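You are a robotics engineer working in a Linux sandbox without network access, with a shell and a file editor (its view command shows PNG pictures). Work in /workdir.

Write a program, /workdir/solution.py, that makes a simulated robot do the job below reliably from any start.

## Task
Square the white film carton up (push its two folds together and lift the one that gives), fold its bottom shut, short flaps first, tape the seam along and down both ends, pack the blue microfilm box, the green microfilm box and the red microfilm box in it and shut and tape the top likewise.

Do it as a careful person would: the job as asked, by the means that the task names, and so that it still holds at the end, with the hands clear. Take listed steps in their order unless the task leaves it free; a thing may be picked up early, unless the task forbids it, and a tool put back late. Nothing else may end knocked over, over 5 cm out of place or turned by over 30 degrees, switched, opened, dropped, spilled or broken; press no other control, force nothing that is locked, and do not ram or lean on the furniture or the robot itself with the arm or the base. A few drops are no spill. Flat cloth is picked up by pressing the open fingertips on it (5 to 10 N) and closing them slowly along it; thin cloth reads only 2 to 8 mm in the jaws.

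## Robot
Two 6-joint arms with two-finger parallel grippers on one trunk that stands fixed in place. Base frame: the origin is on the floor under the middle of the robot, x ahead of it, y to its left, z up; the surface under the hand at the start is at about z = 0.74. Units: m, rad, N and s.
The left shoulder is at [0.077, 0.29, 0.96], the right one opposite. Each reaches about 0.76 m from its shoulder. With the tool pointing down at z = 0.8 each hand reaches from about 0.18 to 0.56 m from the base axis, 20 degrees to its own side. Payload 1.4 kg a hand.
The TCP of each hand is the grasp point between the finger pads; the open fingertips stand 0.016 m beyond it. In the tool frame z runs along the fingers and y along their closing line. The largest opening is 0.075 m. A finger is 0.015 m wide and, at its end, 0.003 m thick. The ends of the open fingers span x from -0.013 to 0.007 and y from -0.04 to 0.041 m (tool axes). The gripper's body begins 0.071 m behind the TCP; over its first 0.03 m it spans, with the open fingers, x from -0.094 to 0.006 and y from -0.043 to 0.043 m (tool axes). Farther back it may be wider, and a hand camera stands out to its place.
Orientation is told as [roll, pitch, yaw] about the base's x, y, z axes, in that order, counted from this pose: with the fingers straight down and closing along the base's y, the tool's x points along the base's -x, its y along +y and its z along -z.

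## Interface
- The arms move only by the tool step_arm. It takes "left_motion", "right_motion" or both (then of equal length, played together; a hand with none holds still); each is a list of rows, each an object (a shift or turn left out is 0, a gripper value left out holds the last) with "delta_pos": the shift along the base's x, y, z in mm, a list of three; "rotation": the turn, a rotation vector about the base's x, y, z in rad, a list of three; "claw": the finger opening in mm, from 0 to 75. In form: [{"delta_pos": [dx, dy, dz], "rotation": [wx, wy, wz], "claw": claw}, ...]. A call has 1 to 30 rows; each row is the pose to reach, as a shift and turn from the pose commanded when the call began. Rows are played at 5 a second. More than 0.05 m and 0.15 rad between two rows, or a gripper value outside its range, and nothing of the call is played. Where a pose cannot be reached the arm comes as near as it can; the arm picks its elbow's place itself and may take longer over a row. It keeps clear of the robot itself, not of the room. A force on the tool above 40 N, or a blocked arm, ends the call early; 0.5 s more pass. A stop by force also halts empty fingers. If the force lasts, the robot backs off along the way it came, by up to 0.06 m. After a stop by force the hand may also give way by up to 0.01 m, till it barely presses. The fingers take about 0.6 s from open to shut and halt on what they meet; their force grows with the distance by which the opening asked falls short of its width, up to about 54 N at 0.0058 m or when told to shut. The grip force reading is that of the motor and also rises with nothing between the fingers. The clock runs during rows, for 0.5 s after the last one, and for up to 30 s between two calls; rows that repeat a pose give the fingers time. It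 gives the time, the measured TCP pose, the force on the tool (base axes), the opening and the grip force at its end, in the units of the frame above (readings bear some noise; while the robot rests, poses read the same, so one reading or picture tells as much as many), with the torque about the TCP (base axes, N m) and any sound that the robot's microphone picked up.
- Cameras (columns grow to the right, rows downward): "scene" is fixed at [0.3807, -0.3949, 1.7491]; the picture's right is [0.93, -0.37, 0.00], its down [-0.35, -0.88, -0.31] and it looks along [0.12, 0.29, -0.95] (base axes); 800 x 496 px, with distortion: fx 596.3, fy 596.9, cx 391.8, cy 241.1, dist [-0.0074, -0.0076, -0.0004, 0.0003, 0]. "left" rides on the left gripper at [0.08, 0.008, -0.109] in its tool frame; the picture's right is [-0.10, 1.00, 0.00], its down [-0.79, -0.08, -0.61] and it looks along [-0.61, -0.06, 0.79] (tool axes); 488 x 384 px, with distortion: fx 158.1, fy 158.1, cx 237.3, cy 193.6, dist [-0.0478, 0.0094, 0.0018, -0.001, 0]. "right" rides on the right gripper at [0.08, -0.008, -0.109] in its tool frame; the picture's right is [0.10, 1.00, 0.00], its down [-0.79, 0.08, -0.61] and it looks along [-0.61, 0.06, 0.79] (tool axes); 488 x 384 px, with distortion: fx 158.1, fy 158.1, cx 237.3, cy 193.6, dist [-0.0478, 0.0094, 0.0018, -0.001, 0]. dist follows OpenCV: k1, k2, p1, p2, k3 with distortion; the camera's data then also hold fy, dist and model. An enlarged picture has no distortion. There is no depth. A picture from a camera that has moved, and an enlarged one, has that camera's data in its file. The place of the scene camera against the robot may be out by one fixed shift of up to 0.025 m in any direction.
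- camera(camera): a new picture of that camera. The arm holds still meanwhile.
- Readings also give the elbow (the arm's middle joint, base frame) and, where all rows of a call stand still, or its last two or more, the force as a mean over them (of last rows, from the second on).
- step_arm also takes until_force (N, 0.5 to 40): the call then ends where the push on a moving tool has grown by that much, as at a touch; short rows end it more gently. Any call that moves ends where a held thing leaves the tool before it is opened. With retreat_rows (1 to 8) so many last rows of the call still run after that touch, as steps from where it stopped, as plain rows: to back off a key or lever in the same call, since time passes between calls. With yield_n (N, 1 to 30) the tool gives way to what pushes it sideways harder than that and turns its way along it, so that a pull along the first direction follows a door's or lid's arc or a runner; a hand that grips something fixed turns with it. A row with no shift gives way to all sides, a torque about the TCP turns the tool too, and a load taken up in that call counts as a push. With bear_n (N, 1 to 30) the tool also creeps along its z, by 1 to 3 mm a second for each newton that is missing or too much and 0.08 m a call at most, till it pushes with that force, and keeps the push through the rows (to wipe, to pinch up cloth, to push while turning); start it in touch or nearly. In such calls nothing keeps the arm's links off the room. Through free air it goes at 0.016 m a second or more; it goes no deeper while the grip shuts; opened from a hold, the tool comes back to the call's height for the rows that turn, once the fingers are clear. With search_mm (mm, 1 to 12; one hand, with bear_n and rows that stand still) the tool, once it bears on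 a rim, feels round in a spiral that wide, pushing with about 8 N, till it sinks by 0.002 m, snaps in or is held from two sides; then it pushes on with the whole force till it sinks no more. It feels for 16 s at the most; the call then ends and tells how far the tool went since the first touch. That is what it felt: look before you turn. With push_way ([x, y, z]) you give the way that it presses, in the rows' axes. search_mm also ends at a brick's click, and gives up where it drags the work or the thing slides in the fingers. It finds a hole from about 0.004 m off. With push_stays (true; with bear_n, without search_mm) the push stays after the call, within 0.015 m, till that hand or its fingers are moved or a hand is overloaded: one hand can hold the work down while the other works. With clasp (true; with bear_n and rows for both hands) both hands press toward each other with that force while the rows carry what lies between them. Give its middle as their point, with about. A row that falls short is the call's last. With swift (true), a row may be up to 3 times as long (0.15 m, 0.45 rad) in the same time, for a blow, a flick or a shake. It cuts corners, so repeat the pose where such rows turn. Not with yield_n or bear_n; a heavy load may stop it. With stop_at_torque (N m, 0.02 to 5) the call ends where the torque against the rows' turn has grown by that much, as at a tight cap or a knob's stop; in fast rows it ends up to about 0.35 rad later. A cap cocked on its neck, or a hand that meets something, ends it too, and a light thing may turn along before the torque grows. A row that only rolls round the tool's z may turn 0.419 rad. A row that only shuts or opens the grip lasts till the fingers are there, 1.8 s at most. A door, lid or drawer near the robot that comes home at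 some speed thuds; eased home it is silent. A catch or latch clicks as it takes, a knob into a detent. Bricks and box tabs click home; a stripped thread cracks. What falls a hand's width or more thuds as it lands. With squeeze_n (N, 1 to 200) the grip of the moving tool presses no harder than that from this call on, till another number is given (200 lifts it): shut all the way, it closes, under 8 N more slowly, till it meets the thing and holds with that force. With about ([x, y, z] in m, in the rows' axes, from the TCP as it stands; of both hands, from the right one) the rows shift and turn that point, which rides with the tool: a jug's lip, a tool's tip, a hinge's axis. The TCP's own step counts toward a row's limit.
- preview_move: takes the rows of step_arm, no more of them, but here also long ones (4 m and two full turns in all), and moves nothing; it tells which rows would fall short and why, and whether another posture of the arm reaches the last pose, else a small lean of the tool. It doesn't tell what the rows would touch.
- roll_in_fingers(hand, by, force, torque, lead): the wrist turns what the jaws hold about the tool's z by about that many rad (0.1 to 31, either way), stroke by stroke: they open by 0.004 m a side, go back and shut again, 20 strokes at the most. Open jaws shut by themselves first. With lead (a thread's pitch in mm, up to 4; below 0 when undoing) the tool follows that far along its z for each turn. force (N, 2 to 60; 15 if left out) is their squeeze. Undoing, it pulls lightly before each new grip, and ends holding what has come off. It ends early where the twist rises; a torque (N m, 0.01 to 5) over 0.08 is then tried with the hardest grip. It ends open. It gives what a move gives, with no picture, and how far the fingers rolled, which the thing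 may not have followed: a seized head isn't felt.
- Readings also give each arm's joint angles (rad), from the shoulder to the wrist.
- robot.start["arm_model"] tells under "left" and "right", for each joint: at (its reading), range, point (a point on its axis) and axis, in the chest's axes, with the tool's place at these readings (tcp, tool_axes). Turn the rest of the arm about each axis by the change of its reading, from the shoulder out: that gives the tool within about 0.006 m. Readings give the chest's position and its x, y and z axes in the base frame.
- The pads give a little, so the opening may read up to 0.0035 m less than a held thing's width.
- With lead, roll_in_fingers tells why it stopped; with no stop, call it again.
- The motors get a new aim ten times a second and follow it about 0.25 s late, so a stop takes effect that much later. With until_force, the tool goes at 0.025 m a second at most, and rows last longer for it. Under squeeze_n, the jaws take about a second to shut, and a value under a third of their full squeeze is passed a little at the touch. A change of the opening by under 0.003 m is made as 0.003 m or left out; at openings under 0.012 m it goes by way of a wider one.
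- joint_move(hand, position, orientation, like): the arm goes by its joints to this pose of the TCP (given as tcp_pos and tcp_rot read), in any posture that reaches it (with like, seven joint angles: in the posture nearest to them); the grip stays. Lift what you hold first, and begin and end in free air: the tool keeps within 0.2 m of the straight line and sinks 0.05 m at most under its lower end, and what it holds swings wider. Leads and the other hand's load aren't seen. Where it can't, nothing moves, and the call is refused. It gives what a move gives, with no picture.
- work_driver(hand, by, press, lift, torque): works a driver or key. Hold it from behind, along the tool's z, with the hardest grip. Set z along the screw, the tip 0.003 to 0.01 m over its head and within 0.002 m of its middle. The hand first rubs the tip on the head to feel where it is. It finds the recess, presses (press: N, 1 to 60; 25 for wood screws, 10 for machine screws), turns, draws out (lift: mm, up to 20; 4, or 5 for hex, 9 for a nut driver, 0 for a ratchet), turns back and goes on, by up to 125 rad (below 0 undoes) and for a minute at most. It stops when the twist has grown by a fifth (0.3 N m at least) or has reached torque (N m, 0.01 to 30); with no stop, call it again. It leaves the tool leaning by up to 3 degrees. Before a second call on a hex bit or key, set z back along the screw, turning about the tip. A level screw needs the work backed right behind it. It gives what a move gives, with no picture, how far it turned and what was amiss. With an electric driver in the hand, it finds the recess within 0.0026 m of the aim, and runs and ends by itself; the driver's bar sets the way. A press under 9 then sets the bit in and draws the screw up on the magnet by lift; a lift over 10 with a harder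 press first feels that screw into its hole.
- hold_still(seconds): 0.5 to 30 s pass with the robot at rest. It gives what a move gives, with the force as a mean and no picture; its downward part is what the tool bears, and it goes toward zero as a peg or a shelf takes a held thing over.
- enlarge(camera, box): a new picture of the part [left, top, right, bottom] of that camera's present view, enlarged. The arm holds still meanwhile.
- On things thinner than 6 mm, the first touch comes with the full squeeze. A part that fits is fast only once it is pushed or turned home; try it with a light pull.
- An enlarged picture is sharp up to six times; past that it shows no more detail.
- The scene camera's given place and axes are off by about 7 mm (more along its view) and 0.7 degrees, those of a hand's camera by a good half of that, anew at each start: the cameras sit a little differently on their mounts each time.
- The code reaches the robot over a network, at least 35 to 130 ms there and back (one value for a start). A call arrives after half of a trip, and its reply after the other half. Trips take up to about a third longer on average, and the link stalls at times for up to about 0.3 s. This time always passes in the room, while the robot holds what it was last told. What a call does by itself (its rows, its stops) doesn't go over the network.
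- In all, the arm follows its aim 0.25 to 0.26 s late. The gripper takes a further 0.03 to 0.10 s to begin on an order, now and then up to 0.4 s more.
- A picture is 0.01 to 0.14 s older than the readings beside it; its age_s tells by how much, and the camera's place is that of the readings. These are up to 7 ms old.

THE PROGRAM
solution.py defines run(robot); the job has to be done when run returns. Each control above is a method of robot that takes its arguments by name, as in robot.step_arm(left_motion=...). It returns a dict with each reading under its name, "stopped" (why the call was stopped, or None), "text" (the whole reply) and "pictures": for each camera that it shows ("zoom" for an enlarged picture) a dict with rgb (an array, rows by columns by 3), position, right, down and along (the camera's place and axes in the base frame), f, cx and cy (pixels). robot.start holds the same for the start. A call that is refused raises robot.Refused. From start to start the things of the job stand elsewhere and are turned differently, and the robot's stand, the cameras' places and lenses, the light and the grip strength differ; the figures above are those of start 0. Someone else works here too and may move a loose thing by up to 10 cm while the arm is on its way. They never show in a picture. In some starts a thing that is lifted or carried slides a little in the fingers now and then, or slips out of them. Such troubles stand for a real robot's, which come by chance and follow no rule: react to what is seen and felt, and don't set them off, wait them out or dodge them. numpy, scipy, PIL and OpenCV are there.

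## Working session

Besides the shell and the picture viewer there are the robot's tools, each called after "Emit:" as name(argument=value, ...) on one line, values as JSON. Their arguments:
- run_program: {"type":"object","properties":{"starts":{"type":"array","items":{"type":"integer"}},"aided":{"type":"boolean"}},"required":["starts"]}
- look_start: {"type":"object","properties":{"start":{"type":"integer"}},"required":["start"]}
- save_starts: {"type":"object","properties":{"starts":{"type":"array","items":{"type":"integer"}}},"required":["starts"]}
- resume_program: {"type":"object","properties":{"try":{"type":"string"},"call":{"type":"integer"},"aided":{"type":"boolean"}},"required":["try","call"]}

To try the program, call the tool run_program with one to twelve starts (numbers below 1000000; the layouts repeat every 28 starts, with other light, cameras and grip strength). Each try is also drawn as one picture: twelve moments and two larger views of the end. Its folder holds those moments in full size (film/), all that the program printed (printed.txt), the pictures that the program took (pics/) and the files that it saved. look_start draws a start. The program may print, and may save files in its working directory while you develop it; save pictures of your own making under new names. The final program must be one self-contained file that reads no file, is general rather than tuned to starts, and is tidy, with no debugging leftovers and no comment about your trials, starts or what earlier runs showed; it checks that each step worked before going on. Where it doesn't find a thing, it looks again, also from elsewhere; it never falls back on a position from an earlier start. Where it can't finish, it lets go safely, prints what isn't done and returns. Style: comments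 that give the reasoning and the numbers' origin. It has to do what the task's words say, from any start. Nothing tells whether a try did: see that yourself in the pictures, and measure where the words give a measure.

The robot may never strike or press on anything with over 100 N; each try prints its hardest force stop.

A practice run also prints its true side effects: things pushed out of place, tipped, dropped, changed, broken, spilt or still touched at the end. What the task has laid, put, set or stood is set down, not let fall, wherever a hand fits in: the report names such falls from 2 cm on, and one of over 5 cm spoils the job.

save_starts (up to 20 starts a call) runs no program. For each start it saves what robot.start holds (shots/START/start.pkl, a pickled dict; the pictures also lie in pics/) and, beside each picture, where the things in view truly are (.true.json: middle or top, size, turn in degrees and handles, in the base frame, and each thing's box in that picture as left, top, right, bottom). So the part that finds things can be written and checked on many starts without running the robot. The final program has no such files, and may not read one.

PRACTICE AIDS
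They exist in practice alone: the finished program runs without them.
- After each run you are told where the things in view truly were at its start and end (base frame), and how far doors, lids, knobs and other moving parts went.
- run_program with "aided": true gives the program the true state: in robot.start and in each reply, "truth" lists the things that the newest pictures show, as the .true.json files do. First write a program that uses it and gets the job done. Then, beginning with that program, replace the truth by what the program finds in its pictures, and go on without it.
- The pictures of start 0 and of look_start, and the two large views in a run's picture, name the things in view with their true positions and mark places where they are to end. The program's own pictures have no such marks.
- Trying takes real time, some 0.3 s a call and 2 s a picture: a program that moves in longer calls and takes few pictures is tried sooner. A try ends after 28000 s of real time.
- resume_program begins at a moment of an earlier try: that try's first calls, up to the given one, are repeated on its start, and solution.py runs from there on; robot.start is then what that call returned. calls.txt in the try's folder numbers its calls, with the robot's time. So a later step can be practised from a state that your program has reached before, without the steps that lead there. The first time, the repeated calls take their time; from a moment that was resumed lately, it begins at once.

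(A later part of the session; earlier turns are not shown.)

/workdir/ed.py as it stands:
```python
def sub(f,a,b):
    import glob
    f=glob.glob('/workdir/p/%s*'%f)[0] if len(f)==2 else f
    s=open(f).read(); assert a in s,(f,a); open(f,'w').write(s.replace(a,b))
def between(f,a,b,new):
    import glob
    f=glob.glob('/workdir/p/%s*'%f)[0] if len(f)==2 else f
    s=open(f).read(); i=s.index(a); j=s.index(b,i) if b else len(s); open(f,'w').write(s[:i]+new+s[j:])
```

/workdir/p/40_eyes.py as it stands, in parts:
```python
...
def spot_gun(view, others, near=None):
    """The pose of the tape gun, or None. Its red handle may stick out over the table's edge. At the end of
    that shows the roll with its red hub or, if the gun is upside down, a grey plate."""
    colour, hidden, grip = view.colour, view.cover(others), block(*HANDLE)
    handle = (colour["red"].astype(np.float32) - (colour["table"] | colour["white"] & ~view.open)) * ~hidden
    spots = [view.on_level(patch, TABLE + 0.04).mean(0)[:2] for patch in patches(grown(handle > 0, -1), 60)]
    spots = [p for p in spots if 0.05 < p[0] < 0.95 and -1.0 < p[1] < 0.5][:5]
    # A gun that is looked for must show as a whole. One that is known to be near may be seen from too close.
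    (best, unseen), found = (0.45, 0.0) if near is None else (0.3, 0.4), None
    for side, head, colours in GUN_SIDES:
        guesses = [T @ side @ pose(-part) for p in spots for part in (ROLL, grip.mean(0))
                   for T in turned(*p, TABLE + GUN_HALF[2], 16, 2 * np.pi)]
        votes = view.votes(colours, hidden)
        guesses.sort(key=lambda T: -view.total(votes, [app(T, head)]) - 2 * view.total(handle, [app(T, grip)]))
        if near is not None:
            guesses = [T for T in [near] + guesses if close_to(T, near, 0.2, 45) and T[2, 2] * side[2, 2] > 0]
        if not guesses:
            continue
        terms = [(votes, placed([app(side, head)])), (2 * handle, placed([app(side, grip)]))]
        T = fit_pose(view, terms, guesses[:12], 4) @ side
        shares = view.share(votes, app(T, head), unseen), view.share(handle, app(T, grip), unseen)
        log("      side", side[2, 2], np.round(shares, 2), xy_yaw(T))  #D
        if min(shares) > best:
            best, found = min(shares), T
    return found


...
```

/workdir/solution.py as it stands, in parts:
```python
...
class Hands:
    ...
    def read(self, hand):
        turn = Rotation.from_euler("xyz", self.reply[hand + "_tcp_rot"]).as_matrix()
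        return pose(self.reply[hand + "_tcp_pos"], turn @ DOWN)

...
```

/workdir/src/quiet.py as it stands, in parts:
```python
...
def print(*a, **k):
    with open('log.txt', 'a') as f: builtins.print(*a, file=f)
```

Emit:
resume_program(try="098_start147", call=302, aided=true)

```text
start 147: the program ran to its end; ended at 818 s after 100 calls; force stops 0; side effects: none; picture: runs/100_start147/film.png
truly, at the start (base frame, m): white film carton middle [0.368, -0.149, 0.742], turned -72.0 degrees; blue microfilm box middle [0.428, 0.119, 0.789], turned 46.0 degrees; white film carton inside top [0.318, -0.164, 0.828], turned -72.0 degrees; green microfilm box middle [0.315, 0.251, 0.789], turned 166.0 degrees; red microfilm box middle [0.444, 0.231, 0.789], turned 8.0 degrees; white film carton left bottom flap middle [0.264, -0.145, 0.749], turned to 0.0 degrees (shut 90.0, open 0.0); white film carton left wall middle [0.357, -0.115, 0.749], turned to 2.0 degrees (shut 90.0, open 0.0); white film carton front bottom flap middle [0.271, -0.179, 0.742], turned to 0.0 degrees (shut 90.0, open 0.0); white film carton left top flap middle [0.45, -0.086, 0.749], turned to 0.0 degrees (shut 90.0, open 0.0); white film carton front top flap middle [0.464, -0.118, 0.742], turned to 0.0 degrees (shut 90.0, open 0.0); white film carton back bottom flap middle [0.323, -0.341, 0.752], turned to 0.0 degrees (shut 90.0, open 0.0); white film carton back wall middle [0.419, -0.311, 0.752], turned to 178.0 degrees (shut 90.0, open 0.0); white film carton back top flap middle [0.516, -0.28, 0.752], turned to 0.0 degrees (shut 90.0, open 0.0)
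truly, at the end (base frame, m): white film carton middle [0.357, -0.149, 0.884], turned -89.0 degrees; blue microfilm box middle [0.44, 0.356, 0.789], turned 91.0 degrees; white film carton inside top [0.443, -0.147, 0.936], turned -89.0 degrees; green microfilm box middle [0.271, 0.353, 0.789], turned -89.0 degrees; red microfilm box middle [0.355, 0.357, 0.789], turned 91.0 degrees; red tape gun middle [0.37, -0.664, 0.769], turned 31.0 degrees
truly, parts that move: white film carton left bottom flap turns from 90 (shut) to 0 (open) degrees: 0 at the start, 0 to 98.3 on the way, 90 at the end; white film carton left wall turns from 90 (shut) to 0 (open) degrees: 2 at the start, 2 to 133.6 on the way, 89.7 at the end; white film carton front bottom flap turns from 90 (shut) to 0 (open) degrees: 0 at the start, -1.5 to 90.3 on the way, 90.3 at the end; white film carton left top flap turns from 90 (shut) to 0 (open) degrees: 0 at the start, 0 to 0 on the way, -0 at the end; white film carton front top flap turns from 90 (shut) to 0 (open) degrees: 0 at the start, -1.6 to 1.7 on the way, 0 at the end; white film carton back bottom flap turns from 90 (shut) to 0 (open) degrees: 0 at the start, -14.5 to 90.3 on the way, 90.2 at the end; white film carton back wall turns from 90 (shut) to 0 (open) degrees: 178 at the start, 46.4 to 178 on the way, 90.3 at the end; white film carton back top flap turns from 90 (shut) to 0 (open) degrees: 0 at the start, 0 to 4.8 on the way, 2.2 at the end
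ok t=818
```

```bash
cd /workdir && cat runs/100_start147/log.txt | sed 's/^.*| G/G/' | cut -c1-200 | head -70
```

```text
      side 1.0 [0.64 0.93] [ 0.355 -0.673  0.545]
    take gun [ 0.357 -0.673  0.523] [ 0.355 -0.673  0.545]
    width 0.0218
    landed 0.0 [3.9, -1.0, -0.8]
      side 1.0 [0.59 0.86] [ 0.426 -0.451  2.705]
    set gun [ 0.43  -0.453  2.705] [ 0.426 -0.451  2.705]
G [0.438, -0.44, 0.769] 156
      side 1.0 [0.4  0.81] [ 0.429 -0.451  2.705]
    take gun [ 0.43  -0.453  2.705] [ 0.429 -0.451  2.705]
    width 0.0218
      side 1.0 [0.2  0.26] [ 0.572 -0.509 -0.768]
      side -1.0 [1.   0.73] [ 0.567 -0.505 -0.458]
G [0.577, -0.492, 0.767] -23 TILT 176
believed [[ 0.897 -0.442  0.     0.567]
 [-0.442 -0.897  0.    -0.505]
 [ 0.     0.    -1.     0.769]
 [ 0.     0.     0.     1.   ]]
      side -1.0 [0.92 0.87] [ 0.569 -0.508 -0.458]
    take gun [ 0.567 -0.505 -0.458] [ 0.569 -0.508 -0.458]
    width 0.0218
    landed 0.0 [-4.0, 2.8, 3.9]
      side -1.0 [0.79 0.76] [ 0.448 -0.529 -2.172]
    set gun [ 0.46  -0.53  -2.182] [ 0.448 -0.529 -2.172]
      side -1.0 [0.49 0.49] [ 0.454 -0.531 -2.133]
    take gun [ 0.46  -0.53  -2.182] [ 0.454 -0.531 -2.133]
    width 0.0218
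    landed 0.0 [2.7, -0.6, 1.8]
      side -1.0 [0.49 0.48] [ 0.446 -0.42   2.666]
    set gun [ 0.444 -0.422  2.705] [ 0.446 -0.42   2.666]
      side -1.0 [0.41 0.29] [ 0.449 -0.418  2.659]
    take gun [ 0.444 -0.422  2.705] False
      side 1.0 [0.35 0.35] [ 0.438 -0.414  2.436]
      side -1.0 [0.96 0.51] [ 0.445 -0.417  2.713]
      side -1.0 [0.4 0.3] [ 0.448 -0.419  2.669]
    take gun [ 0.445 -0.417  2.713] [ 0.448 -0.419  2.669]
    width 0.0218
      side 1.0 [0.81 0.78] [ 0.581 -0.489 -0.468]
      side -1.0 [-0.15  0.75] [ 0.575 -0.515 -0.403]
      side 1.0 [0.75 0.86] [ 0.582 -0.491 -0.468]
    take gun [ 0.581 -0.489 -0.468] [ 0.582 -0.491 -0.468]
    width 0.0218
    landed 0.0 [2.3, -6.2, 7.2]
      side 1.0 [0.63 0.94] [ 0.357 -0.671  0.524]
    set gun [ 0.36  -0.67   0.524] [ 0.357 -0.671  0.524]
True
G [0.37, -0.664, 0.769] 31
```

```bash
cd /workdir && python3 - <<'EOF'
from ed import *
sub('40','(0.45, 0.0) if near is None else (0.3, 0.4), None','(0.45, 0.0) if near is None else (0.24, 0.4), None')
EOF
ls runs/098_start150 runs/098_start150/film; python3 -c "
from PIL import Image; im=Image.open('runs/098_start150/film.png'); print(im.size); im.convert('RGB').resize((im.width*1400//im.width, im.height*1400//im.width)).save('v/a.jpg',quality=88)"
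```

```text
runs/098_start150:
calls.pkl
calls.txt
film
film.png
log.txt
pics
printed.txt
solution.py
start.pk
steps.pkl

runs/098_start150/film:
00_0s.png
01_59s.png
02_121s.png
03_320s.png
04_416s.png
05_603s.png
06_693s.png
07_783s.png
08_865s.png
09_934s.png
10_1027s.png
11_1187s.png
(1280, 1000)
```

View /workdir/v/a.jpg

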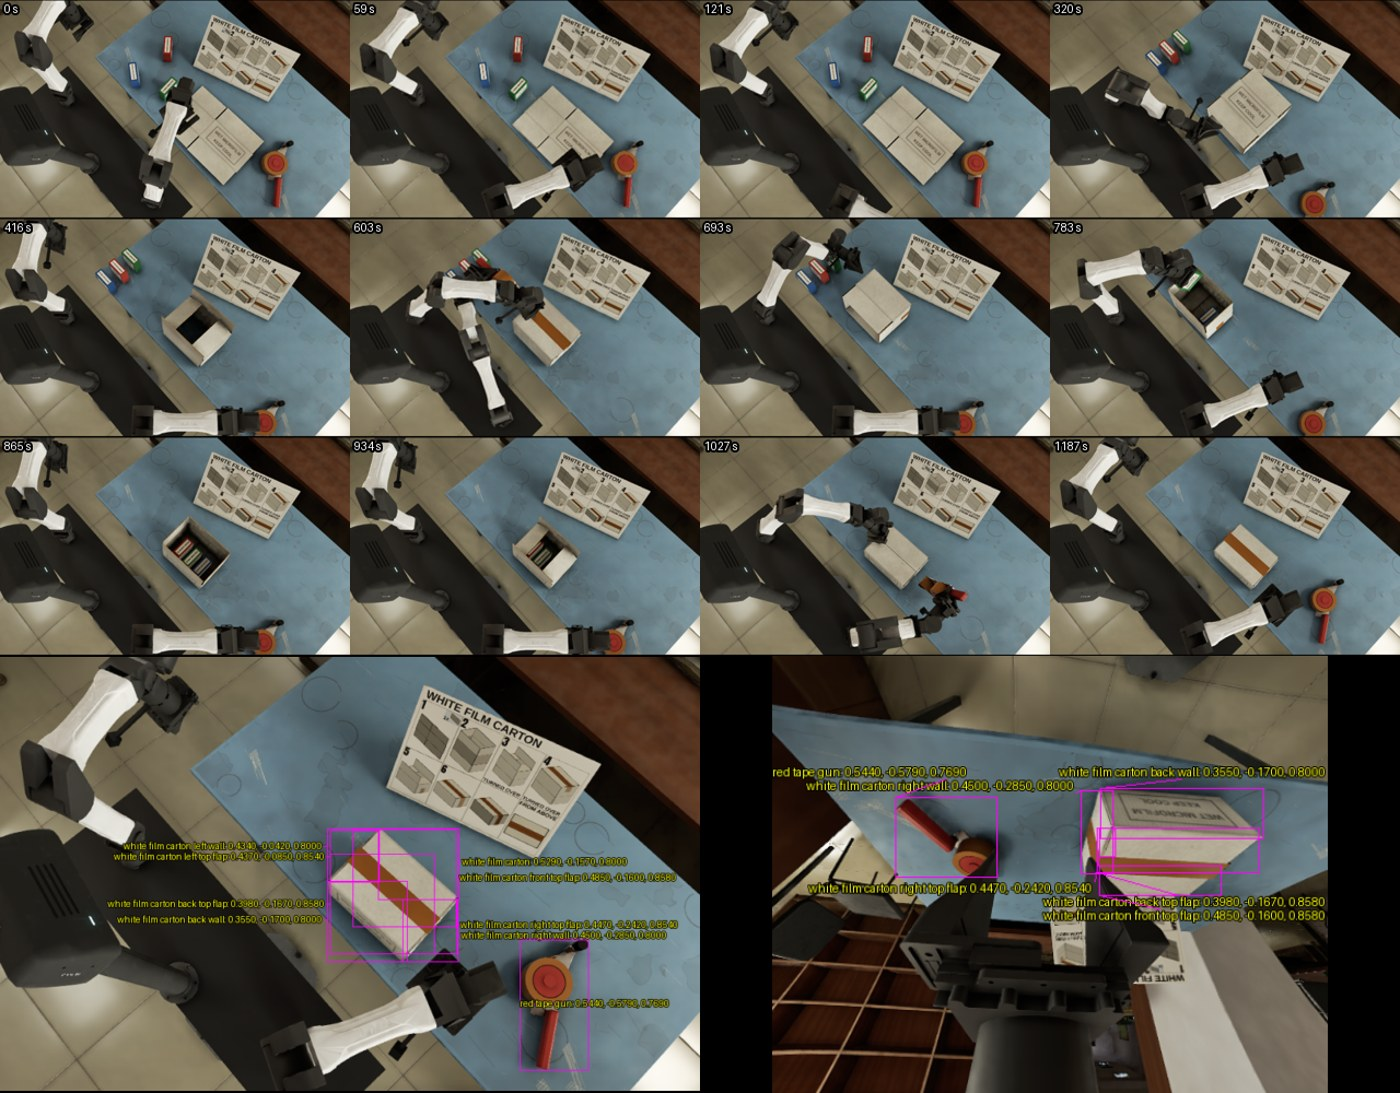

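```bash
cd /workdir && sed -n 1,98p p/10_arm.py; sed -n 121,174p p/10_arm.py; python3 mk.py final && python3 - <<'EOF'
import ast,re,collections
s=open('/workdir/solution.py').read(); t=ast.parse(s)
names=collections.Counter(re.findall(r'\w+',s))
defs=[n.name for n in ast.walk(t) if isinstance(n,(ast.FunctionDef,ast.ClassDef))]
tops=[x.id for n in t.body if isinstance(n,ast.Assign) for tt in n.targets for x in ast.walk(tt) if isinstance(x,ast.Name)]
print('unused',[d for d in defs+tops if names[d]<2])
L=s.splitlines(); print(len(L),'lines; >120:',sum(len(l)>120 for l in L),'max',max(map(len,L)))
print([w for w in ('log','dev_','traceback','truth') if w in s])
EOF
```

```text
# ---------------------------------------------------------------- the arms

JOINTS = [0, 1, 3, 4, 5, 6]                # of the seven readings the third is a fixed dummy
STIFFNESS = np.array([300, 350, 350, 17, 13.5, 11.5])     # N m / rad: joint torque over lag, as read


class Arm:
    """Kinematics from robot.start: a yaw joint, three parallel pitch joints, a wrist yaw and a roll."""

    def __init__(self, start, hand):
        model = start["arm_model"][hand]
        chest = pose(start["chest position"], np.array(start["chest axes"]).T)
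        self.at = np.array(model["at"])[JOINTS]
        self.axis = np.array([unit(chest[:3, :3] @ model["axis"][i]) for i in JOINTS])
        self.point = app(chest, np.array(model["point"])[JOINTS])
        self.lo, self.hi = np.array(model["range"])[JOINTS].T
        tool = np.array(model["tool_axes"])
        self.tool = chest @ pose(model["tcp"], axes(tool[2], tool[0]))
        # The last two axes meet in the wrist point, which is fixed in the tool and lies in the arm's plane.
        self.point[4] += self.axis[4] * np.dot(self.point[5] - self.point[4], self.axis[4])
        self.wrist = app(inv(self.tool), self.point[4])
        self.heading = math.atan2(*(self.point[3] - self.point[0])[1::-1])
        plane = (self.point - self.point[0]) @ rot(EZ, self.heading)
        self.shoulder = plane[1, [0, 2]]
        links = np.diff(plane[1:5, [0, 2]], axis=0)
        self.length, self.slope = np.hypot(*links.T), np.arctan2(links[:, 1], links[:, 0])
        self.sense = -np.sign(self.axis[1:4] @ rot(EZ, self.heading)[:, 1])

    def chain(self, q):
        """The tool's pose, and the joints' places and axes."""
        T, points, directions = np.eye(4), [], []
        for axis, point, turn in zip(self.axis, self.point, q - self.at):
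            points.append(T[:3, :3] @ point + T[:3, 3])
            directions.append(T[:3, :3] @ axis)
            R = cv2.Rodrigues(axis * turn)[0]
            T = T @ pose(point - R @ point, R)
        return T @ self.tool, np.array(points), np.array(directions)

    def fk(self, q):
        return self.chain(q)[0]

    def ik(self, T, margin=0.02):
        """The joint angles for a tool pose, or None if any comes nearer to its stop than margin."""
        wrist = app(T, self.wrist) - self.point[0]
        heading = math.atan2(wrist[1], wrist[0])
        along = T[:3, 2] @ rot(EZ, heading)
        pitch = math.atan2(along[2], along[0])
        r = math.hypot(wrist[0], wrist[1]) - self.shoulder[0] - self.length[2] * math.cos(pitch)
        h = wrist[2] - self.shoulder[1] - self.length[2] * math.sin(pitch)
        a, b = self.length[:2]
        cosine = (r * r + h * h - a * a - b * b) / (2 * a * b)
        if abs(cosine) > 0.985:            # a straight elbow has no stiffness along the arm to plan on
            return None
        bend = math.acos(cosine)
        upper = math.atan2(h, r) + math.atan2(b * math.sin(bend), a + b * cosine)
        change = wrap(np.array([upper, upper - bend, pitch]) - self.slope)
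        q = self.at.copy()
        q[0] += wrap(heading - self.heading) * np.sign(self.axis[0, 2])
        q[1:4] += self.sense * wrap(np.diff(change, prepend=0.0))
        if np.any(q[:4] < self.lo[:4] + margin) or np.any(q[:4] > self.hi[:4] - margin):
            return None
        # What is left of the orientation is a turn about the fifth axis and then one about the sixth.
        rest = self.tool[:3, :3] @ self.fk(q)[:3, :3].T @ T[:3, :3] @ self.tool[:3, :3].T
        five, six = self.axis[4:]
        turn = math.atan2(np.dot(np.cross(six, rest @ six), five), np.dot(six, rest @ six))
        rest = rot(five, -turn) @ rest
        q[4] += turn
        q[5] = wrap(q[5] + math.atan2(np.dot(np.cross(five, rest @ five), six), np.dot(five, rest @ five)))
        return q if np.all(q > self.lo + margin) and np.all(q < self.hi - margin) else None

    def slack(self, T):
        """How far the joint nearest to its stop is from it at this pose."""
        q = self.ik(T, 0.0)
        return -1.0 if q is None else np.minimum(q - self.lo, self.hi - q).min()

    def against(self, T, loads):
        """The pose to ask for so that the tool comes to rest at T under these loads, each a point of the
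        tool and the force on it. The joints give like springs, so this also sets the force of a push."""
        q = self.ik(T, -1.0)
        if q is None:
            raise Failed("a pose is out of reach")
        _, points, directions = self.chain(q)
        torque = sum((np.cross(app(T, at) - points, force) * directions).sum(1) for at, force in loads)
        return self.fk(q - torque / STIFFNESS)

    def balls(self, q, on_tool):
        """The arm and what rides on its tool, as rows of x, y, z, radius. The forearm does not start at
        the elbow's axis but from a housing 0.06 m out from it; the fifth joint's motor stands out, too."""
        T, joint, directions = self.chain(q)
        line = joint[3] - joint[2]
        corner = joint[2] + 0.057 * line - 0.23 * self.sense[1] * np.cross(line, directions[2])
        motor = unit(np.cross(directions[3], joint[4] - joint[3])) * self.sense[2]
        links = [np.c_[np.linspace(a, b, n), np.full(n, radius)] for a, b, n, radius in (
            (joint[4], joint[4] + 0.07 * motor, 3, 0.033), (joint[3], joint[4], 3, 0.04),
            (corner, joint[3], 8, 0.04), (joint[1], joint[2], 7, 0.045))]
        return np.vstack([moved_balls(T, on_tool)] + links)


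        self.half = np.array([half for _, half in boxes.values()], float)

    def gaps(self, balls):
        """How far each box is from the nearest ball."""
        d = np.abs((balls[None, :, :3] - self.middle[:, None]) @ self.R) - self.half[:, None]
        return (np.linalg.norm(np.maximum(d, 0), axis=2) + np.minimum(d.max(2), 0) - balls[:, 3]).min(1)


def moved_balls(T, balls):
    return np.c_[app(T, balls[:, :3]), balls[:, 3]]


def ball_gap(a, b):
    return (np.linalg.norm(a[:, None, :3] - b[None, :, :3], axis=2) - a[:, 3:] - b[:, 3]).min()


def find_way(start, goal, free, lo, hi):
    """Joint angles leading from start to goal through free postures: straight if that is free, else by
    two trees grown toward each other (RRT-connect), and then with its corners cut."""
    def clear(a, b):
        n = int(np.abs(b - a).max() / 0.04) + 1
        order = sorted(range(1, n + 1), key=lambda i: -(i & -i))      # coarse to fine, to fail early
        return all(free(a + (b - a) * i / n) for i in order)

    def grow(tree, target):
        i = int(np.argmin(np.linalg.norm(np.array([path[-1] for path in tree]) - target, axis=1)))
        step = target - tree[i][-1]
        q = tree[i][-1] + step * min(1.0, 0.35 / max(np.abs(step).max(), 1e-9))
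        if not clear(tree[i][-1], q):
            return None
        tree.append(tree[i] + [q])
        return q

    if clear(start, goal):
        return [start, goal]
    dice = np.random.default_rng(0)
    trees = [[start]], [[goal]]
    for k in range(1500):
        one, other = trees[k % 2], trees[1 - k % 2]
        around = start + (goal - start) * dice.random()
        q = grow(one, np.clip(around + dice.normal(0, 0.4 + k / 600, 6), lo, hi))
        met = q
        while met is not None:
            met = grow(other, q)
            if met is not None and np.allclose(met, q):
                way = trees[0][-1] + trees[1][-1][-2::-1]
                for _ in range(40):
                    i, j = sorted(dice.integers(0, len(way), 2))
                    if j > i + 1 and clear(way[i], way[j]):
                        way = way[:i + 1] + way[j:]
                return way
    return None


unused ['run']
2132 lines; >120: 17 max 131
['log']
```

```bash
cd /workdir && ls && wc -l p/*.py && cat mk.py && cat p/00_geo.py
```

```text
__pycache__
cal.pkl
cal.py
cal2.py
cal3.py
cal4.py
cal5.py
d
dev.py
dry.py
dry2.py
e1.py
ed.py
fl.py
lay.py
lay0.py
layouts.pkl
layouts0.pkl
lg.sh
mk.py
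old
ov.py
p
p_bak086
p_bak087
p_bak088
p_bak092
p_bak095
p_bak096
p_bak098
pics
rd.py
runs
sh.py
shots
sm.sh
solution.py
src
st2.py
st3.py
start0
t1.py
t10.py
t11.py
t12.py
t13.py
t14.py
t15.py
t16.py
t17.py
t18.py
t2.py
t3.py
t4.py
t5.py
t6.py
t7.py
t9.py
tg.py
tl.py
tp.py
tr.py
v
   102 p/00_geo.py
   174 p/10_arm.py
   216 p/20_hands.py
   198 p/30_things.py
   214 p/35_view.py
    77 p/37_fit.py
   315 p/40_eyes.py
   185 p/50_carry.py
    86 p/55_tape.py
   589 p/60_job.py
  2156 total
# usage: mk.py [final] [files...]   dev build unless 'final'; RES="run step" resumes
import sys,glob,os,pickle,base64,zlib,py_compile
a=sys.argv[1:]; os.chdir('/workdir')
src=''.join(open(f).read() for f in sorted(glob.glob('p/*.py')))
if a[:1]==['final']:
    src=''.join(l for l in src.splitlines(True) if not l.rstrip().endswith('#D'))
else:
    src+=open('d/spy.py').read()
    res={}
    for item in filter(None,os.environ.get('RES','').split(';')):
        r,k=item.split(); d=glob.glob('runs/%s*'%r)[0]
        S=[]
        try:
            f=open(d+'/steps.pkl','rb')
            while 1: S.append(pickle.load(f))
        except (EOFError,OSError): pass
        if k[0]=='t':
            f=open(d+'/calls.pkl','rb'); C=[]
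            try:
                while 1: C.append(pickle.load(f))
            except EOFError: pass
            for c in C: tt=c['t']=c['reply'].get('time_s') or tt
            c=min((c for c in C if c['belief']),key=lambda c:abs(c['t']-float(k[1:])))
            s=dict(step=-1,name=c['tag'],t=c['t'],snapshot=c['belief'],start=pickle.load(open(d+'/start.pk','rb')))
        else: s=[s for s in S if s['step']==int(k)][0]
        calls=[l.split() for l in open(d+'/calls.txt')]
        n,t=max((int(c[0]),float(c[1])) for c in calls if c[0].isdigit() and float(c[1])<=s['t']+0.051 and c[3] in('step_arm','hold_still'))
        print('resume',os.path.basename(d),'call',n,s['name'],s['t'],t); res[t]=base64.b64encode(zlib.compress(pickle.dumps(s)))
    src+='\nRESUME = %r\nOPT = %s\n'%(res,os.environ.get('OPT','{}'))
    src+=''.join(open(f).read() for f in a or ['d/run.py'])
open('solution.py','w').write(src); py_compile.compile('solution.py',doraise=True)
import math
import re
from contextlib import suppress
from dataclasses import dataclass, replace
import cv2
import numpy as np
from scipy.optimize import least_squares
from scipy.spatial.transform import Rotation

EX, EY, EZ = np.eye(3)
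DOWN = np.diag([-1.0, 1.0, -1.0])          # tool axes at roll = pitch = yaw = 0
HANDS = ("left", "right")
SIDE = {"left": 1.0, "right": -1.0}        # sign of y on each hand's own side
OTHER = {"left": "right", "right": "left"}
TIP = np.array([0.0, 0.0, 0.016])          # fingertips in the tool frame
rad = np.radians


class Failed(Exception):
    """A step that did not work."""


# ---------------------------------------------------------------- geometry

def unit(v):
    v = np.asarray(v, float)
    return v / np.linalg.norm(v)


def rot(axis, angle):
    return cv2.Rodrigues(unit(axis) * angle)[0]


def rotvec(R):
    return Rotation.from_matrix(R).as_rotvec()


def pose(p, R=np.eye(3)):
    T = np.eye(4)
    T[:3, :3], T[:3, 3] = R, p
    return T


def inv(T):
    return pose(-T[:3, :3].T @ T[:3, 3], T[:3, :3].T)


def app(T, points):
    return np.asarray(points, float) @ T[:3, :3].T + T[:3, 3]


def axes(z, x):
    """The rotation whose z is as given and whose x is as near to the given one as can be."""
    z = unit(z)
    x = unit(np.asarray(x, float) - z * np.dot(x, z))
    return np.column_stack([x, np.cross(z, x), z])


def tip_pose(p, R, tip=TIP):
    """The tool pose that brings the tool's point `tip` to p."""
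    return pose(np.asarray(p, float) - R @ np.asarray(tip, float), R)


def moved(T, shift):
    return pose(T[:3, 3] + shift, T[:3, :3])


def raised(T, height):
    return moved(T, EZ * height)


def backed(T, distance):
    return moved(T, -T[:3, 2] * distance)


def between(A, B, f):
    turn = rotvec(B[:3, :3] @ A[:3, :3].T)
    return pose(A[:3, 3] + f * (B[:3, 3] - A[:3, 3]), cv2.Rodrigues(turn * f)[0] @ A[:3, :3])


def apart(A, B):
    """Distance and angle between two poses."""
    cosine = (np.trace(A[:3, :3].T @ B[:3, :3]) - 1) / 2
    return np.linalg.norm(A[:3, 3] - B[:3, 3]), math.acos(min(1.0, max(-1.0, cosine)))


def close_to(A, B, distance, degrees):
    return np.less(apart(A, B), (distance, rad(degrees))).all()


def wrap(angle, period=2 * np.pi):
    return (angle + period / 2) % period - period / 2


def flat_pose(x, y, yaw, z=0.0):
    return pose([x, y, z], rot(EZ, yaw))


def yaw_of(T):
    return math.atan2(T[1, 0], T[0, 0])
```

```bash
cd /workdir && cat p/10_arm.py p/20_hands.py
```

```text
# ---------------------------------------------------------------- the arms

JOINTS = [0, 1, 3, 4, 5, 6]                # of the seven readings the third is a fixed dummy
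STIFFNESS = np.array([300, 350, 350, 17, 13.5, 11.5])     # N m / rad: joint torque over lag, as read


class Arm:
    """Kinematics from robot.start: a yaw joint, three parallel pitch joints, a wrist yaw and a roll."""

    def __init__(self, start, hand):
        model = start["arm_model"][hand]
        chest = pose(start["chest position"], np.array(start["chest axes"]).T)
        self.at = np.array(model["at"])[JOINTS]
        self.axis = np.array([unit(chest[:3, :3] @ model["axis"][i]) for i in JOINTS])
        self.point = app(chest, np.array(model["point"])[JOINTS])
        self.lo, self.hi = np.array(model["range"])[JOINTS].T
        tool = np.array(model["tool_axes"])
        self.tool = chest @ pose(model["tcp"], axes(tool[2], tool[0]))
        # The last two axes meet in the wrist point, which is fixed in the tool and lies in the arm's plane.
        self.point[4] += self.axis[4] * np.dot(self.point[5] - self.point[4], self.axis[4])
        self.wrist = app(inv(self.tool), self.point[4])
        self.heading = math.atan2(*(self.point[3] - self.point[0])[1::-1])
        plane = (self.point - self.point[0]) @ rot(EZ, self.heading)
        self.shoulder = plane[1, [0, 2]]
        links = np.diff(plane[1:5, [0, 2]], axis=0)
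        self.length, self.slope = np.hypot(*links.T), np.arctan2(links[:, 1], links[:, 0])
        self.sense = -np.sign(self.axis[1:4] @ rot(EZ, self.heading)[:, 1])

    def chain(self, q):
        """The tool's pose, and the joints' places and axes."""
        T, points, directions = np.eye(4), [], []
        for axis, point, turn in zip(self.axis, self.point, q - self.at):
            points.append(T[:3, :3] @ point + T[:3, 3])
            directions.append(T[:3, :3] @ axis)
            R = cv2.Rodrigues(axis * turn)[0]
            T = T @ pose(point - R @ point, R)
        return T @ self.tool, np.array(points), np.array(directions)

    def fk(self, q):
        return self.chain(q)[0]

    def ik(self, T, margin=0.02):
        """The joint angles for a tool pose, or None if any comes nearer to its stop than margin."""
        wrist = app(T, self.wrist) - self.point[0]
        heading = math.atan2(wrist[1], wrist[0])
        along = T[:3, 2] @ rot(EZ, heading)
        pitch = math.atan2(along[2], along[0])
        r = math.hypot(wrist[0], wrist[1]) - self.shoulder[0] - self.length[2] * math.cos(pitch)
        h = wrist[2] - self.shoulder[1] - self.length[2] * math.sin(pitch)
        a, b = self.length[:2]
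        cosine = (r * r + h * h - a * a - b * b) / (2 * a * b)
        if abs(cosine) > 0.985:            # a straight elbow has no stiffness along the arm to plan on
            return None
        bend = math.acos(cosine)
        upper = math.atan2(h, r) + math.atan2(b * math.sin(bend), a + b * cosine)
        change = wrap(np.array([upper, upper - bend, pitch]) - self.slope)
        q = self.at.copy()
        q[0] += wrap(heading - self.heading) * np.sign(self.axis[0, 2])
        q[1:4] += self.sense * wrap(np.diff(change, prepend=0.0))
        if np.any(q[:4] < self.lo[:4] + margin) or np.any(q[:4] > self.hi[:4] - margin):
            return None
        # What is left of the orientation is a turn about the fifth axis and then one about the sixth.
        rest = self.tool[:3, :3] @ self.fk(q)[:3, :3].T @ T[:3, :3] @ self.tool[:3, :3].T
        five, six = self.axis[4:]
        turn = math.atan2(np.dot(np.cross(six, rest @ six), five), np.dot(six, rest @ six))
        rest = rot(five, -turn) @ rest
        q[4] += turn
        q[5] = wrap(q[5] + math.atan2(np.dot(np.cross(five, rest @ five), six), np.dot(five, rest @ five)))
        return q if np.all(q > self.lo + margin) and np.all(q < self.hi - margin) else None

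    def slack(self, T):
        """How far the joint nearest to its stop is from it at this pose."""
        q = self.ik(T, 0.0)
        return -1.0 if q is None else np.minimum(q - self.lo, self.hi - q).min()

    def against(self, T, loads):
        """The pose to ask for so that the tool comes to rest at T under these loads, each a point of the
        tool and the force on it. The joints give like springs, so this also sets the force of a push."""
        q = self.ik(T, -1.0)
        if q is None:
            raise Failed("a pose is out of reach")
        _, points, directions = self.chain(q)
        torque = sum((np.cross(app(T, at) - points, force) * directions).sum(1) for at, force in loads)
        return self.fk(q - torque / STIFFNESS)

    def balls(self, q, on_tool):
        """The arm and what rides on its tool, as rows of x, y, z, radius. The forearm does not start at
        the elbow's axis but from a housing 0.06 m out from it; the fifth joint's motor stands out, too."""
        T, joint, directions = self.chain(q)
        line = joint[3] - joint[2]
        corner = joint[2] + 0.057 * line - 0.23 * self.sense[1] * np.cross(line, directions[2])
        motor = unit(np.cross(directions[3], joint[4] - joint[3])) * self.sense[2]
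        links = [np.c_[np.linspace(a, b, n), np.full(n, radius)] for a, b, n, radius in (
            (joint[4], joint[4] + 0.07 * motor, 3, 0.033), (joint[3], joint[4], 3, 0.04),
            (corner, joint[3], 8, 0.04), (joint[1], joint[2], 7, 0.045))]
        return np.vstack([moved_balls(T, on_tool)] + links)


def gripper_balls(opening):
    """The gripper in its own frame, as the hand and scene cameras show it: wedge-shaped fingers, flat on
    the +x side and slanted on the other, then the rail, the motor, the wrist and the camera on its stalk."""
    balls = []
    for z in (0.016, 0.006, -0.005, -0.018, -0.032, -0.046, -0.06):
        slant = np.interp(-z, [-0.016, 0.03, 0.06], [-0.006, -0.045, -0.095])
        thick = np.interp(-z, [-0.016, 0.009, 0.065], [0.003, 0.007, 0.026])
        for x in np.linspace(slant, 0.007, int((0.007 - slant) / 0.022) + 2):
            balls += [(x, s * (opening / 2 + t), z, 0.0) for s in (-1, 1) for t in (0.0, thick)]
    balls += [(x, y, -0.081, 0.012) for x in np.linspace(-0.085, -0.005, 5) for y in np.linspace(-0.033, 0.033, 4)]
    balls += [(-0.044, 0, z, 0.032) for z in (-0.11, -0.135, -0.167)]
    balls += [(x, 0, -0.122, 0.01) for x in (0.0, 0.02, 0.04, 0.06)] + [(0.087, 0, -0.12, 0.02)]
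    return np.array(balls)


class Room:
    """Obstacles as boxes, each a pose and its half sizes."""

    def __init__(self, boxes):
        self.names = list(boxes)
        self.R = np.array([T[:3, :3] for T, _ in boxes.values()])
        self.middle = np.array([T[:3, 3] for T, _ in boxes.values()])
        self.half = np.array([half for _, half in boxes.values()], float)

    def gaps(self, balls):
        """How far each box is from the nearest ball."""
        d = np.abs((balls[None, :, :3] - self.middle[:, None]) @ self.R) - self.half[:, None]
        return (np.linalg.norm(np.maximum(d, 0), axis=2) + np.minimum(d.max(2), 0) - balls[:, 3]).min(1)


def moved_balls(T, balls):
    return np.c_[app(T, balls[:, :3]), balls[:, 3]]


def ball_gap(a, b):
    return (np.linalg.norm(a[:, None, :3] - b[None, :, :3], axis=2) - a[:, 3:] - b[:, 3]).min()


def find_way(start, goal, free, lo, hi):
    """Joint angles leading from start to goal through free postures: straight if that is free, else by
    two trees grown toward each other (RRT-connect), and then with its corners cut."""
    def clear(a, b):
        n = int(np.abs(b - a).max() / 0.04) + 1
        order = sorted(range(1, n + 1), key=lambda i: -(i & -i))      # coarse to fine, to fail early
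        return all(free(a + (b - a) * i / n) for i in order)

    def grow(tree, target):
        i = int(np.argmin(np.linalg.norm(np.array([path[-1] for path in tree]) - target, axis=1)))
        step = target - tree[i][-1]
        q = tree[i][-1] + step * min(1.0, 0.35 / max(np.abs(step).max(), 1e-9))
        if not clear(tree[i][-1], q):
            return None
        tree.append(tree[i] + [q])
        return q

    if clear(start, goal):
        return [start, goal]
    dice = np.random.default_rng(0)
    trees = [[start]], [[goal]]
    for k in range(1500):
        one, other = trees[k % 2], trees[1 - k % 2]
        around = start + (goal - start) * dice.random()
        q = grow(one, np.clip(around + dice.normal(0, 0.4 + k / 600, 6), lo, hi))
        met = q
        while met is not None:
            met = grow(other, q)
            if met is not None and np.allclose(met, q):
                way = trees[0][-1] + trees[1][-1][-2::-1]
                for _ in range(40):
                    i, j = sorted(dice.integers(0, len(way), 2))
                    if j > i + 1 and clear(way[i], way[j]):
                        way = way[:i + 1] + way[j:]
                return way
    return None




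# ---------------------------------------------------------------- moving

ARM_GAP = 0.03                             # the robot refuses to bring its arms much nearer to each other
NO_BALLS = np.zeros((0, 4))
LONGEST_ROW = 0.048, 0.145                 # m and rad, just within what the robot accepts


def rows_along(ways, step, turn):
    """Rows, each a pose for every hand, that lead them together through their lists of poses."""
    rows = []
    for k in range(min(map(len, ways.values())) - 1):
        n = max(1, math.ceil(max(max(np.divide(apart(w[k], w[k + 1]), (step, turn))) for w in ways.values())))
        rows += [{h: between(w[k], w[k + 1], (i + 1) / n) for h, w in ways.items()} for i in range(n)]
    return rows


class Hands:
    """Both arms: what they were last told, where they are, and moves along lines or round obstacles."""

    def __init__(self, robot):
        self.robot = robot
        self.reply = robot.start
        # The robot's own model of each arm gives poses as they are read and told. Ours gives them as they
        # truly are, once the zeros of its joints are known; all but `read` and `told` goes by ours.
        self.model = {h: Arm(robot.start, h) for h in HANDS}
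        self.arm = {h: Arm(robot.start, h) for h in HANDS}
        self.told = {h: self.read(h) for h in HANDS}
        self.aim = dict(self.told)
        self.load = {h: NO_BALLS for h in HANDS}               # balls of what is carried, in the tool frame
        self.weight = {h: [] for h in HANDS}                   # and its weight as a load
        self.pressing = set()                                  # hands that stay where they bear on something
        self.heard = ""                                        # the sounds during the last move

    def obstacles(self):
        return {}

    def read(self, hand):
        turn = Rotation.from_euler("xyz", self.reply[hand + "_tcp_rot"]).as_matrix()
        return pose(self.reply[hand + "_tcp_pos"], turn @ DOWN)

    def at(self, hand):
        q = self.joints(hand)
        return self.arm[hand].fk(q) @ inv(self.model[hand].fk(q)) @ self.read(hand)

    def as_read(self, hand, T):
        q = self.arm[hand].ik(T, -1.0)
        if q is None:
            raise Failed("a pose is out of reach")
        return self.model[hand].fk(q)

    def set_zeros(self, hand, zeros):
        self.arm[hand].at = self.model[hand].at - zeros
        self.aim[hand] = self.at(hand)

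    def joints(self, hand):
        return np.array(self.reply[hand + "_joint angles"])[JOINTS]

    def width(self, hand):
        return self.reply[hand + "_width"]

    def shape(self, hand, opening=None):
        return np.vstack([gripper_balls(self.width(hand) if opening is None else opening), self.load[hand]])

    def carry(self, hand, grip=None, balls=NO_BALLS, weight=0.0, middle=(0, 0, 0)):
        """Note what a hand holds; grip is the tool's pose in the thing's frame."""
        back = np.eye(4) if grip is None else inv(grip)
        self.load[hand] = moved_balls(back, balls)
        self.weight[hand] = [(app(back, middle), -weight * EZ)]

    def pushing(self, hand, T, force=(0, 0, 0), at=TIP):
        """The aim with which the tool rests at T, bears what it carries and pushes with this force."""
        return self.arm[hand].against(T, self.weight[hand] + [(at, -np.asarray(force, float))])

    def wait(self, seconds):
        self.reply = self.robot.hold_still(seconds=seconds)

    def go(self, left=None, right=None, step=0.03, turn=0.1, claw=None, rest=0, **options):
        """Straight moves through one pose or a list of them for each hand, by step and turn a row, with
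        `rest` still rows at the end. claw gives openings in m."""
        claw = claw or {}
        goals = {h: T if isinstance(T, list) else [T] for h, T in zip(HANDS, (left, right)) if T is not None}
        ways = {h: [self.told[h]] + [self.as_read(h, T) for T in goals[h]] for h in goals}
        count = max([len(w) for w in ways.values()] + [2])
        ways.update({h: [self.told[h]] * count for h in claw if h not in ways})
        rows = rows_along(ways, step, turn)
        rows += rows[-1:] * rest
        self.heard = ""
        try:
            while rows := rows[self.play(rows[:30], claw, options):]:
                rows[:1] = rows_along({h: [self.told[h], rows[0][h]] for h in ways}, *LONGEST_ROW)
        except Failed:
            self.aim.update({h: self.at(h) for h in goals})
            raise
        self.aim.update({h: goals[h][-1] for h in goals})

    def play(self, rows, claw, options):
        """One call of the robot; returns how many of the rows are done with."""
        told, read = dict(self.told), {h: self.read(h) for h in HANDS}
        motion = {h + "_motion": [{"delta_pos": (1e3 * (row[h][:3, 3] - told[h][:3, 3])).tolist(),
                                   "rotation": rotvec(row[h][:3, :3] @ told[h][:3, :3].T).tolist(),
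                                   **({"claw": 1e3 * claw[h]} if h in claw else {})} for row in rows]
                  for h in rows[0]}
        self.reply = self.robot.step_arm(**motion, **options)
        self.heard += str(self.reply.get("heard", ""))
        if why := self.reply["stopped"]:
            # The robot counts on from where both tools were at the stop, so a resting hand has let up, too.
            self.told = {**read, **{h: self.read(h) for h in rows[0]}}
            for h in HANDS:
                if h not in rows[0] and apart(read[h], told[h])[0] > 0.003:
                    self.play(rows_along({h: [read[h], told[h]]}, 0.008, 0.05), {}, {})
            if "left the tool" not in why or any(len(self.load[h]) for h in rows[0]):
                raise Failed("a move was cut short: " + why.split(";")[0])
            # A flap sliding off an empty hand counts as a lost load, too; that move simply goes on.
            return int(re.search(r"row (\d+)", why).group(1)) - 1
        # A row that falls short is the call's last, and the robot counts on from as far as it got.
        short = re.findall(r"(\w+) hand out of reach.*?row (\d+).*?short by ([\d.]+) m and ([\d.]+)", self.reply["text"])
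        done = min([int(row) for _, row, _, _ in short] + [len(rows)])
        self.told.update(rows[done - 1])
        for h, _, *lack in short:
            before, lack = ([told] + rows)[done - 1][h], np.array(lack, float)
            share = np.dot(lack, (17, 1)) / (np.dot(apart(before, self.told[h]), (17, 1)) + 1e-6)  # told in mm and degrees
            self.told[h] = between(self.told[h], before, min(share, 1.0))
        if any(float(shift) > 0.006 or float(turn) > 0.04 for _, _, shift, turn in short):
            raise Failed("the %s arm does not get where it should" % short[0][0])
        return done

    def move(self, hand, poses, claw=None, **options):
        self.go(**{hand: poses}, claw=None if claw is None else {hand: claw}, **options)

    def jaws(self, hand, opening, **options):
        self.go(claw={hand: opening}, rest=2, **options)

    def bear(self, hand, force):
        """Push with this force, and no other, from where the tool is, and stay there."""
        self.move(hand, self.pushing(hand, self.at(hand), force), step=0.008, rest=1)
        self.pressing.add(hand)

    def let_up(self, hand):
        self.pressing.discard(hand)
        self.move(hand, self.at(hand), step=0.008, rest=1)
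        self.move(hand, raised(self.aim[hand], 0.04), step=0.01)

    def catch_up(self, ends):
        """Soft arms trail what friction holds back, so add what these hands still lack of their ends."""
        for _ in range(3):
            self.go(**{h: moved(self.aim[h], (T - self.at(h))[:3, 3] * [1, 1, 0]) for h, T in ends.items()},
                    step=0.006, rest=2)

    def room(self, ignore=()):
        return Room({name: box for name, box in self.obstacles().items() if not name.startswith(tuple(ignore))})

    def clearance(self, hand, poses, shape, room, margin=0.06):
        """The least gap to the obstacles over these poses; -1 if one of them is out of reach."""
        joints = []
        for T in poses:
            joints.append(self.arm[hand].ik(T, margin))
            if joints[-1] is None:
                return -1.0
        return min(room.gaps(self.arm[hand].balls(q, shape)).min() for q in joints)

    def gap(self, hand, name, T=None):
        """How near the hand and its load are to the obstacles of this name."""
        room = Room({key: box for key, box in self.obstacles().items() if key.startswith(name)})
        return room.gaps(moved_balls(self.at(hand) if T is None else T, self.shape(hand))).min()

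    def back_off(self, hand):
        """Draw the hand back along its fingers, upward or aside, whichever way is the most open."""
        T = self.at(hand)
        ways = [[moved(T, way * d) for d in (0.012, 0.025, 0.04, 0.055)]
                for way in (-T[:3, 2], EZ, unit(EZ - T[:3, 2] * 1.01), SIDE[hand] * EY, -EX)]
        ways = [way for way in ways if self.arm[hand].slack(way[-1]) > 0.03] or ways[:1]
        way = max(ways, key=lambda way: sum(self.gap(hand, "", T) for T in way))
        self.move(hand, self.pushing(hand, way[-1]), step=0.012)

    def withdraw(self, hand, claw=None):
        self.travel(hand, pose([0.3, SIDE[hand] * 0.4, 1.0], rot(EY, -rad(15)) @ DOWN), claw)
        # Free and empty, a hand rests within 4 mm of what it is told; any more is left over from a stop.
        if not len(self.load[hand]) and np.greater(apart(self.told[hand], self.read(hand)), (0.005, 0.025)).any():
            self.told[hand], self.aim[hand] = self.read(hand), self.at(hand)

    def travel(self, hand, goal, claw=None, ignore=(), margin=0.025, step=0.04):
        """Bring one hand to a pose, round the obstacles and the other arm."""
        arm, other = self.arm[hand], OTHER[hand]
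        goal = self.pushing(hand, goal)
        start, end = arm.ik(self.aim[hand], -0.01), arm.ik(goal, 0.0)
        if end is None:
            raise Failed("a pose is out of the %s arm's reach" % hand)
        start = self.joints(hand) if start is None else start
        room = self.room(ignore)
        shape = self.shape(hand) if claw is None else np.vstack([self.shape(hand), gripper_balls(claw)])
        fellow = self.arm[other].balls(self.joints(other), self.shape(other))[::2]

        def gaps(q):
            balls = arm.balls(q, shape)
            return np.append(room.gaps(balls), ball_gap(balls[::2], fellow) - ARM_GAP)

        # What is nearer than the margin at either end may be passed as near as that, but only near that end.
        ends = [(q, np.minimum(gaps(q), margin) - 0.003) for q in (start, end)]
        if ends[1][1].min() < -0.015:
            log("    goal", dict(zip(room.names + ["arm"], gaps(end).round(3))))  #D
            raise Failed("the %s arm has no room at its goal" % hand)

        def free(q):
            need = np.min([least + 0.06 * np.abs(q - there).max() for there, least in ends], axis=0)
            return np.all(gaps(q) > np.minimum(need, np.maximum(ends[0][1], ends[1][1])))

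        way = find_way(start, end, free, np.maximum(arm.lo + 0.05, [-1.6, -1, 0.4, -2, 0, -3]), arm.hi - 0.05)
        if way is None:
            raise Failed("no free way for the %s arm" % hand)
        poses = []
        for a, b in zip(way, way[1:]):
            n = int(max(np.abs(b - a).max() / 0.09, apart(arm.fk(a), arm.fk(b))[0] / (0.8 * step))) + 1
            poses += [arm.fk(a + (b - a) * (i + 1) / n) for i in range(n)] + [arm.fk(b)]
        self.move(hand, poses[:-1], claw, step=step + 0.008, turn=LONGEST_ROW[1])
```

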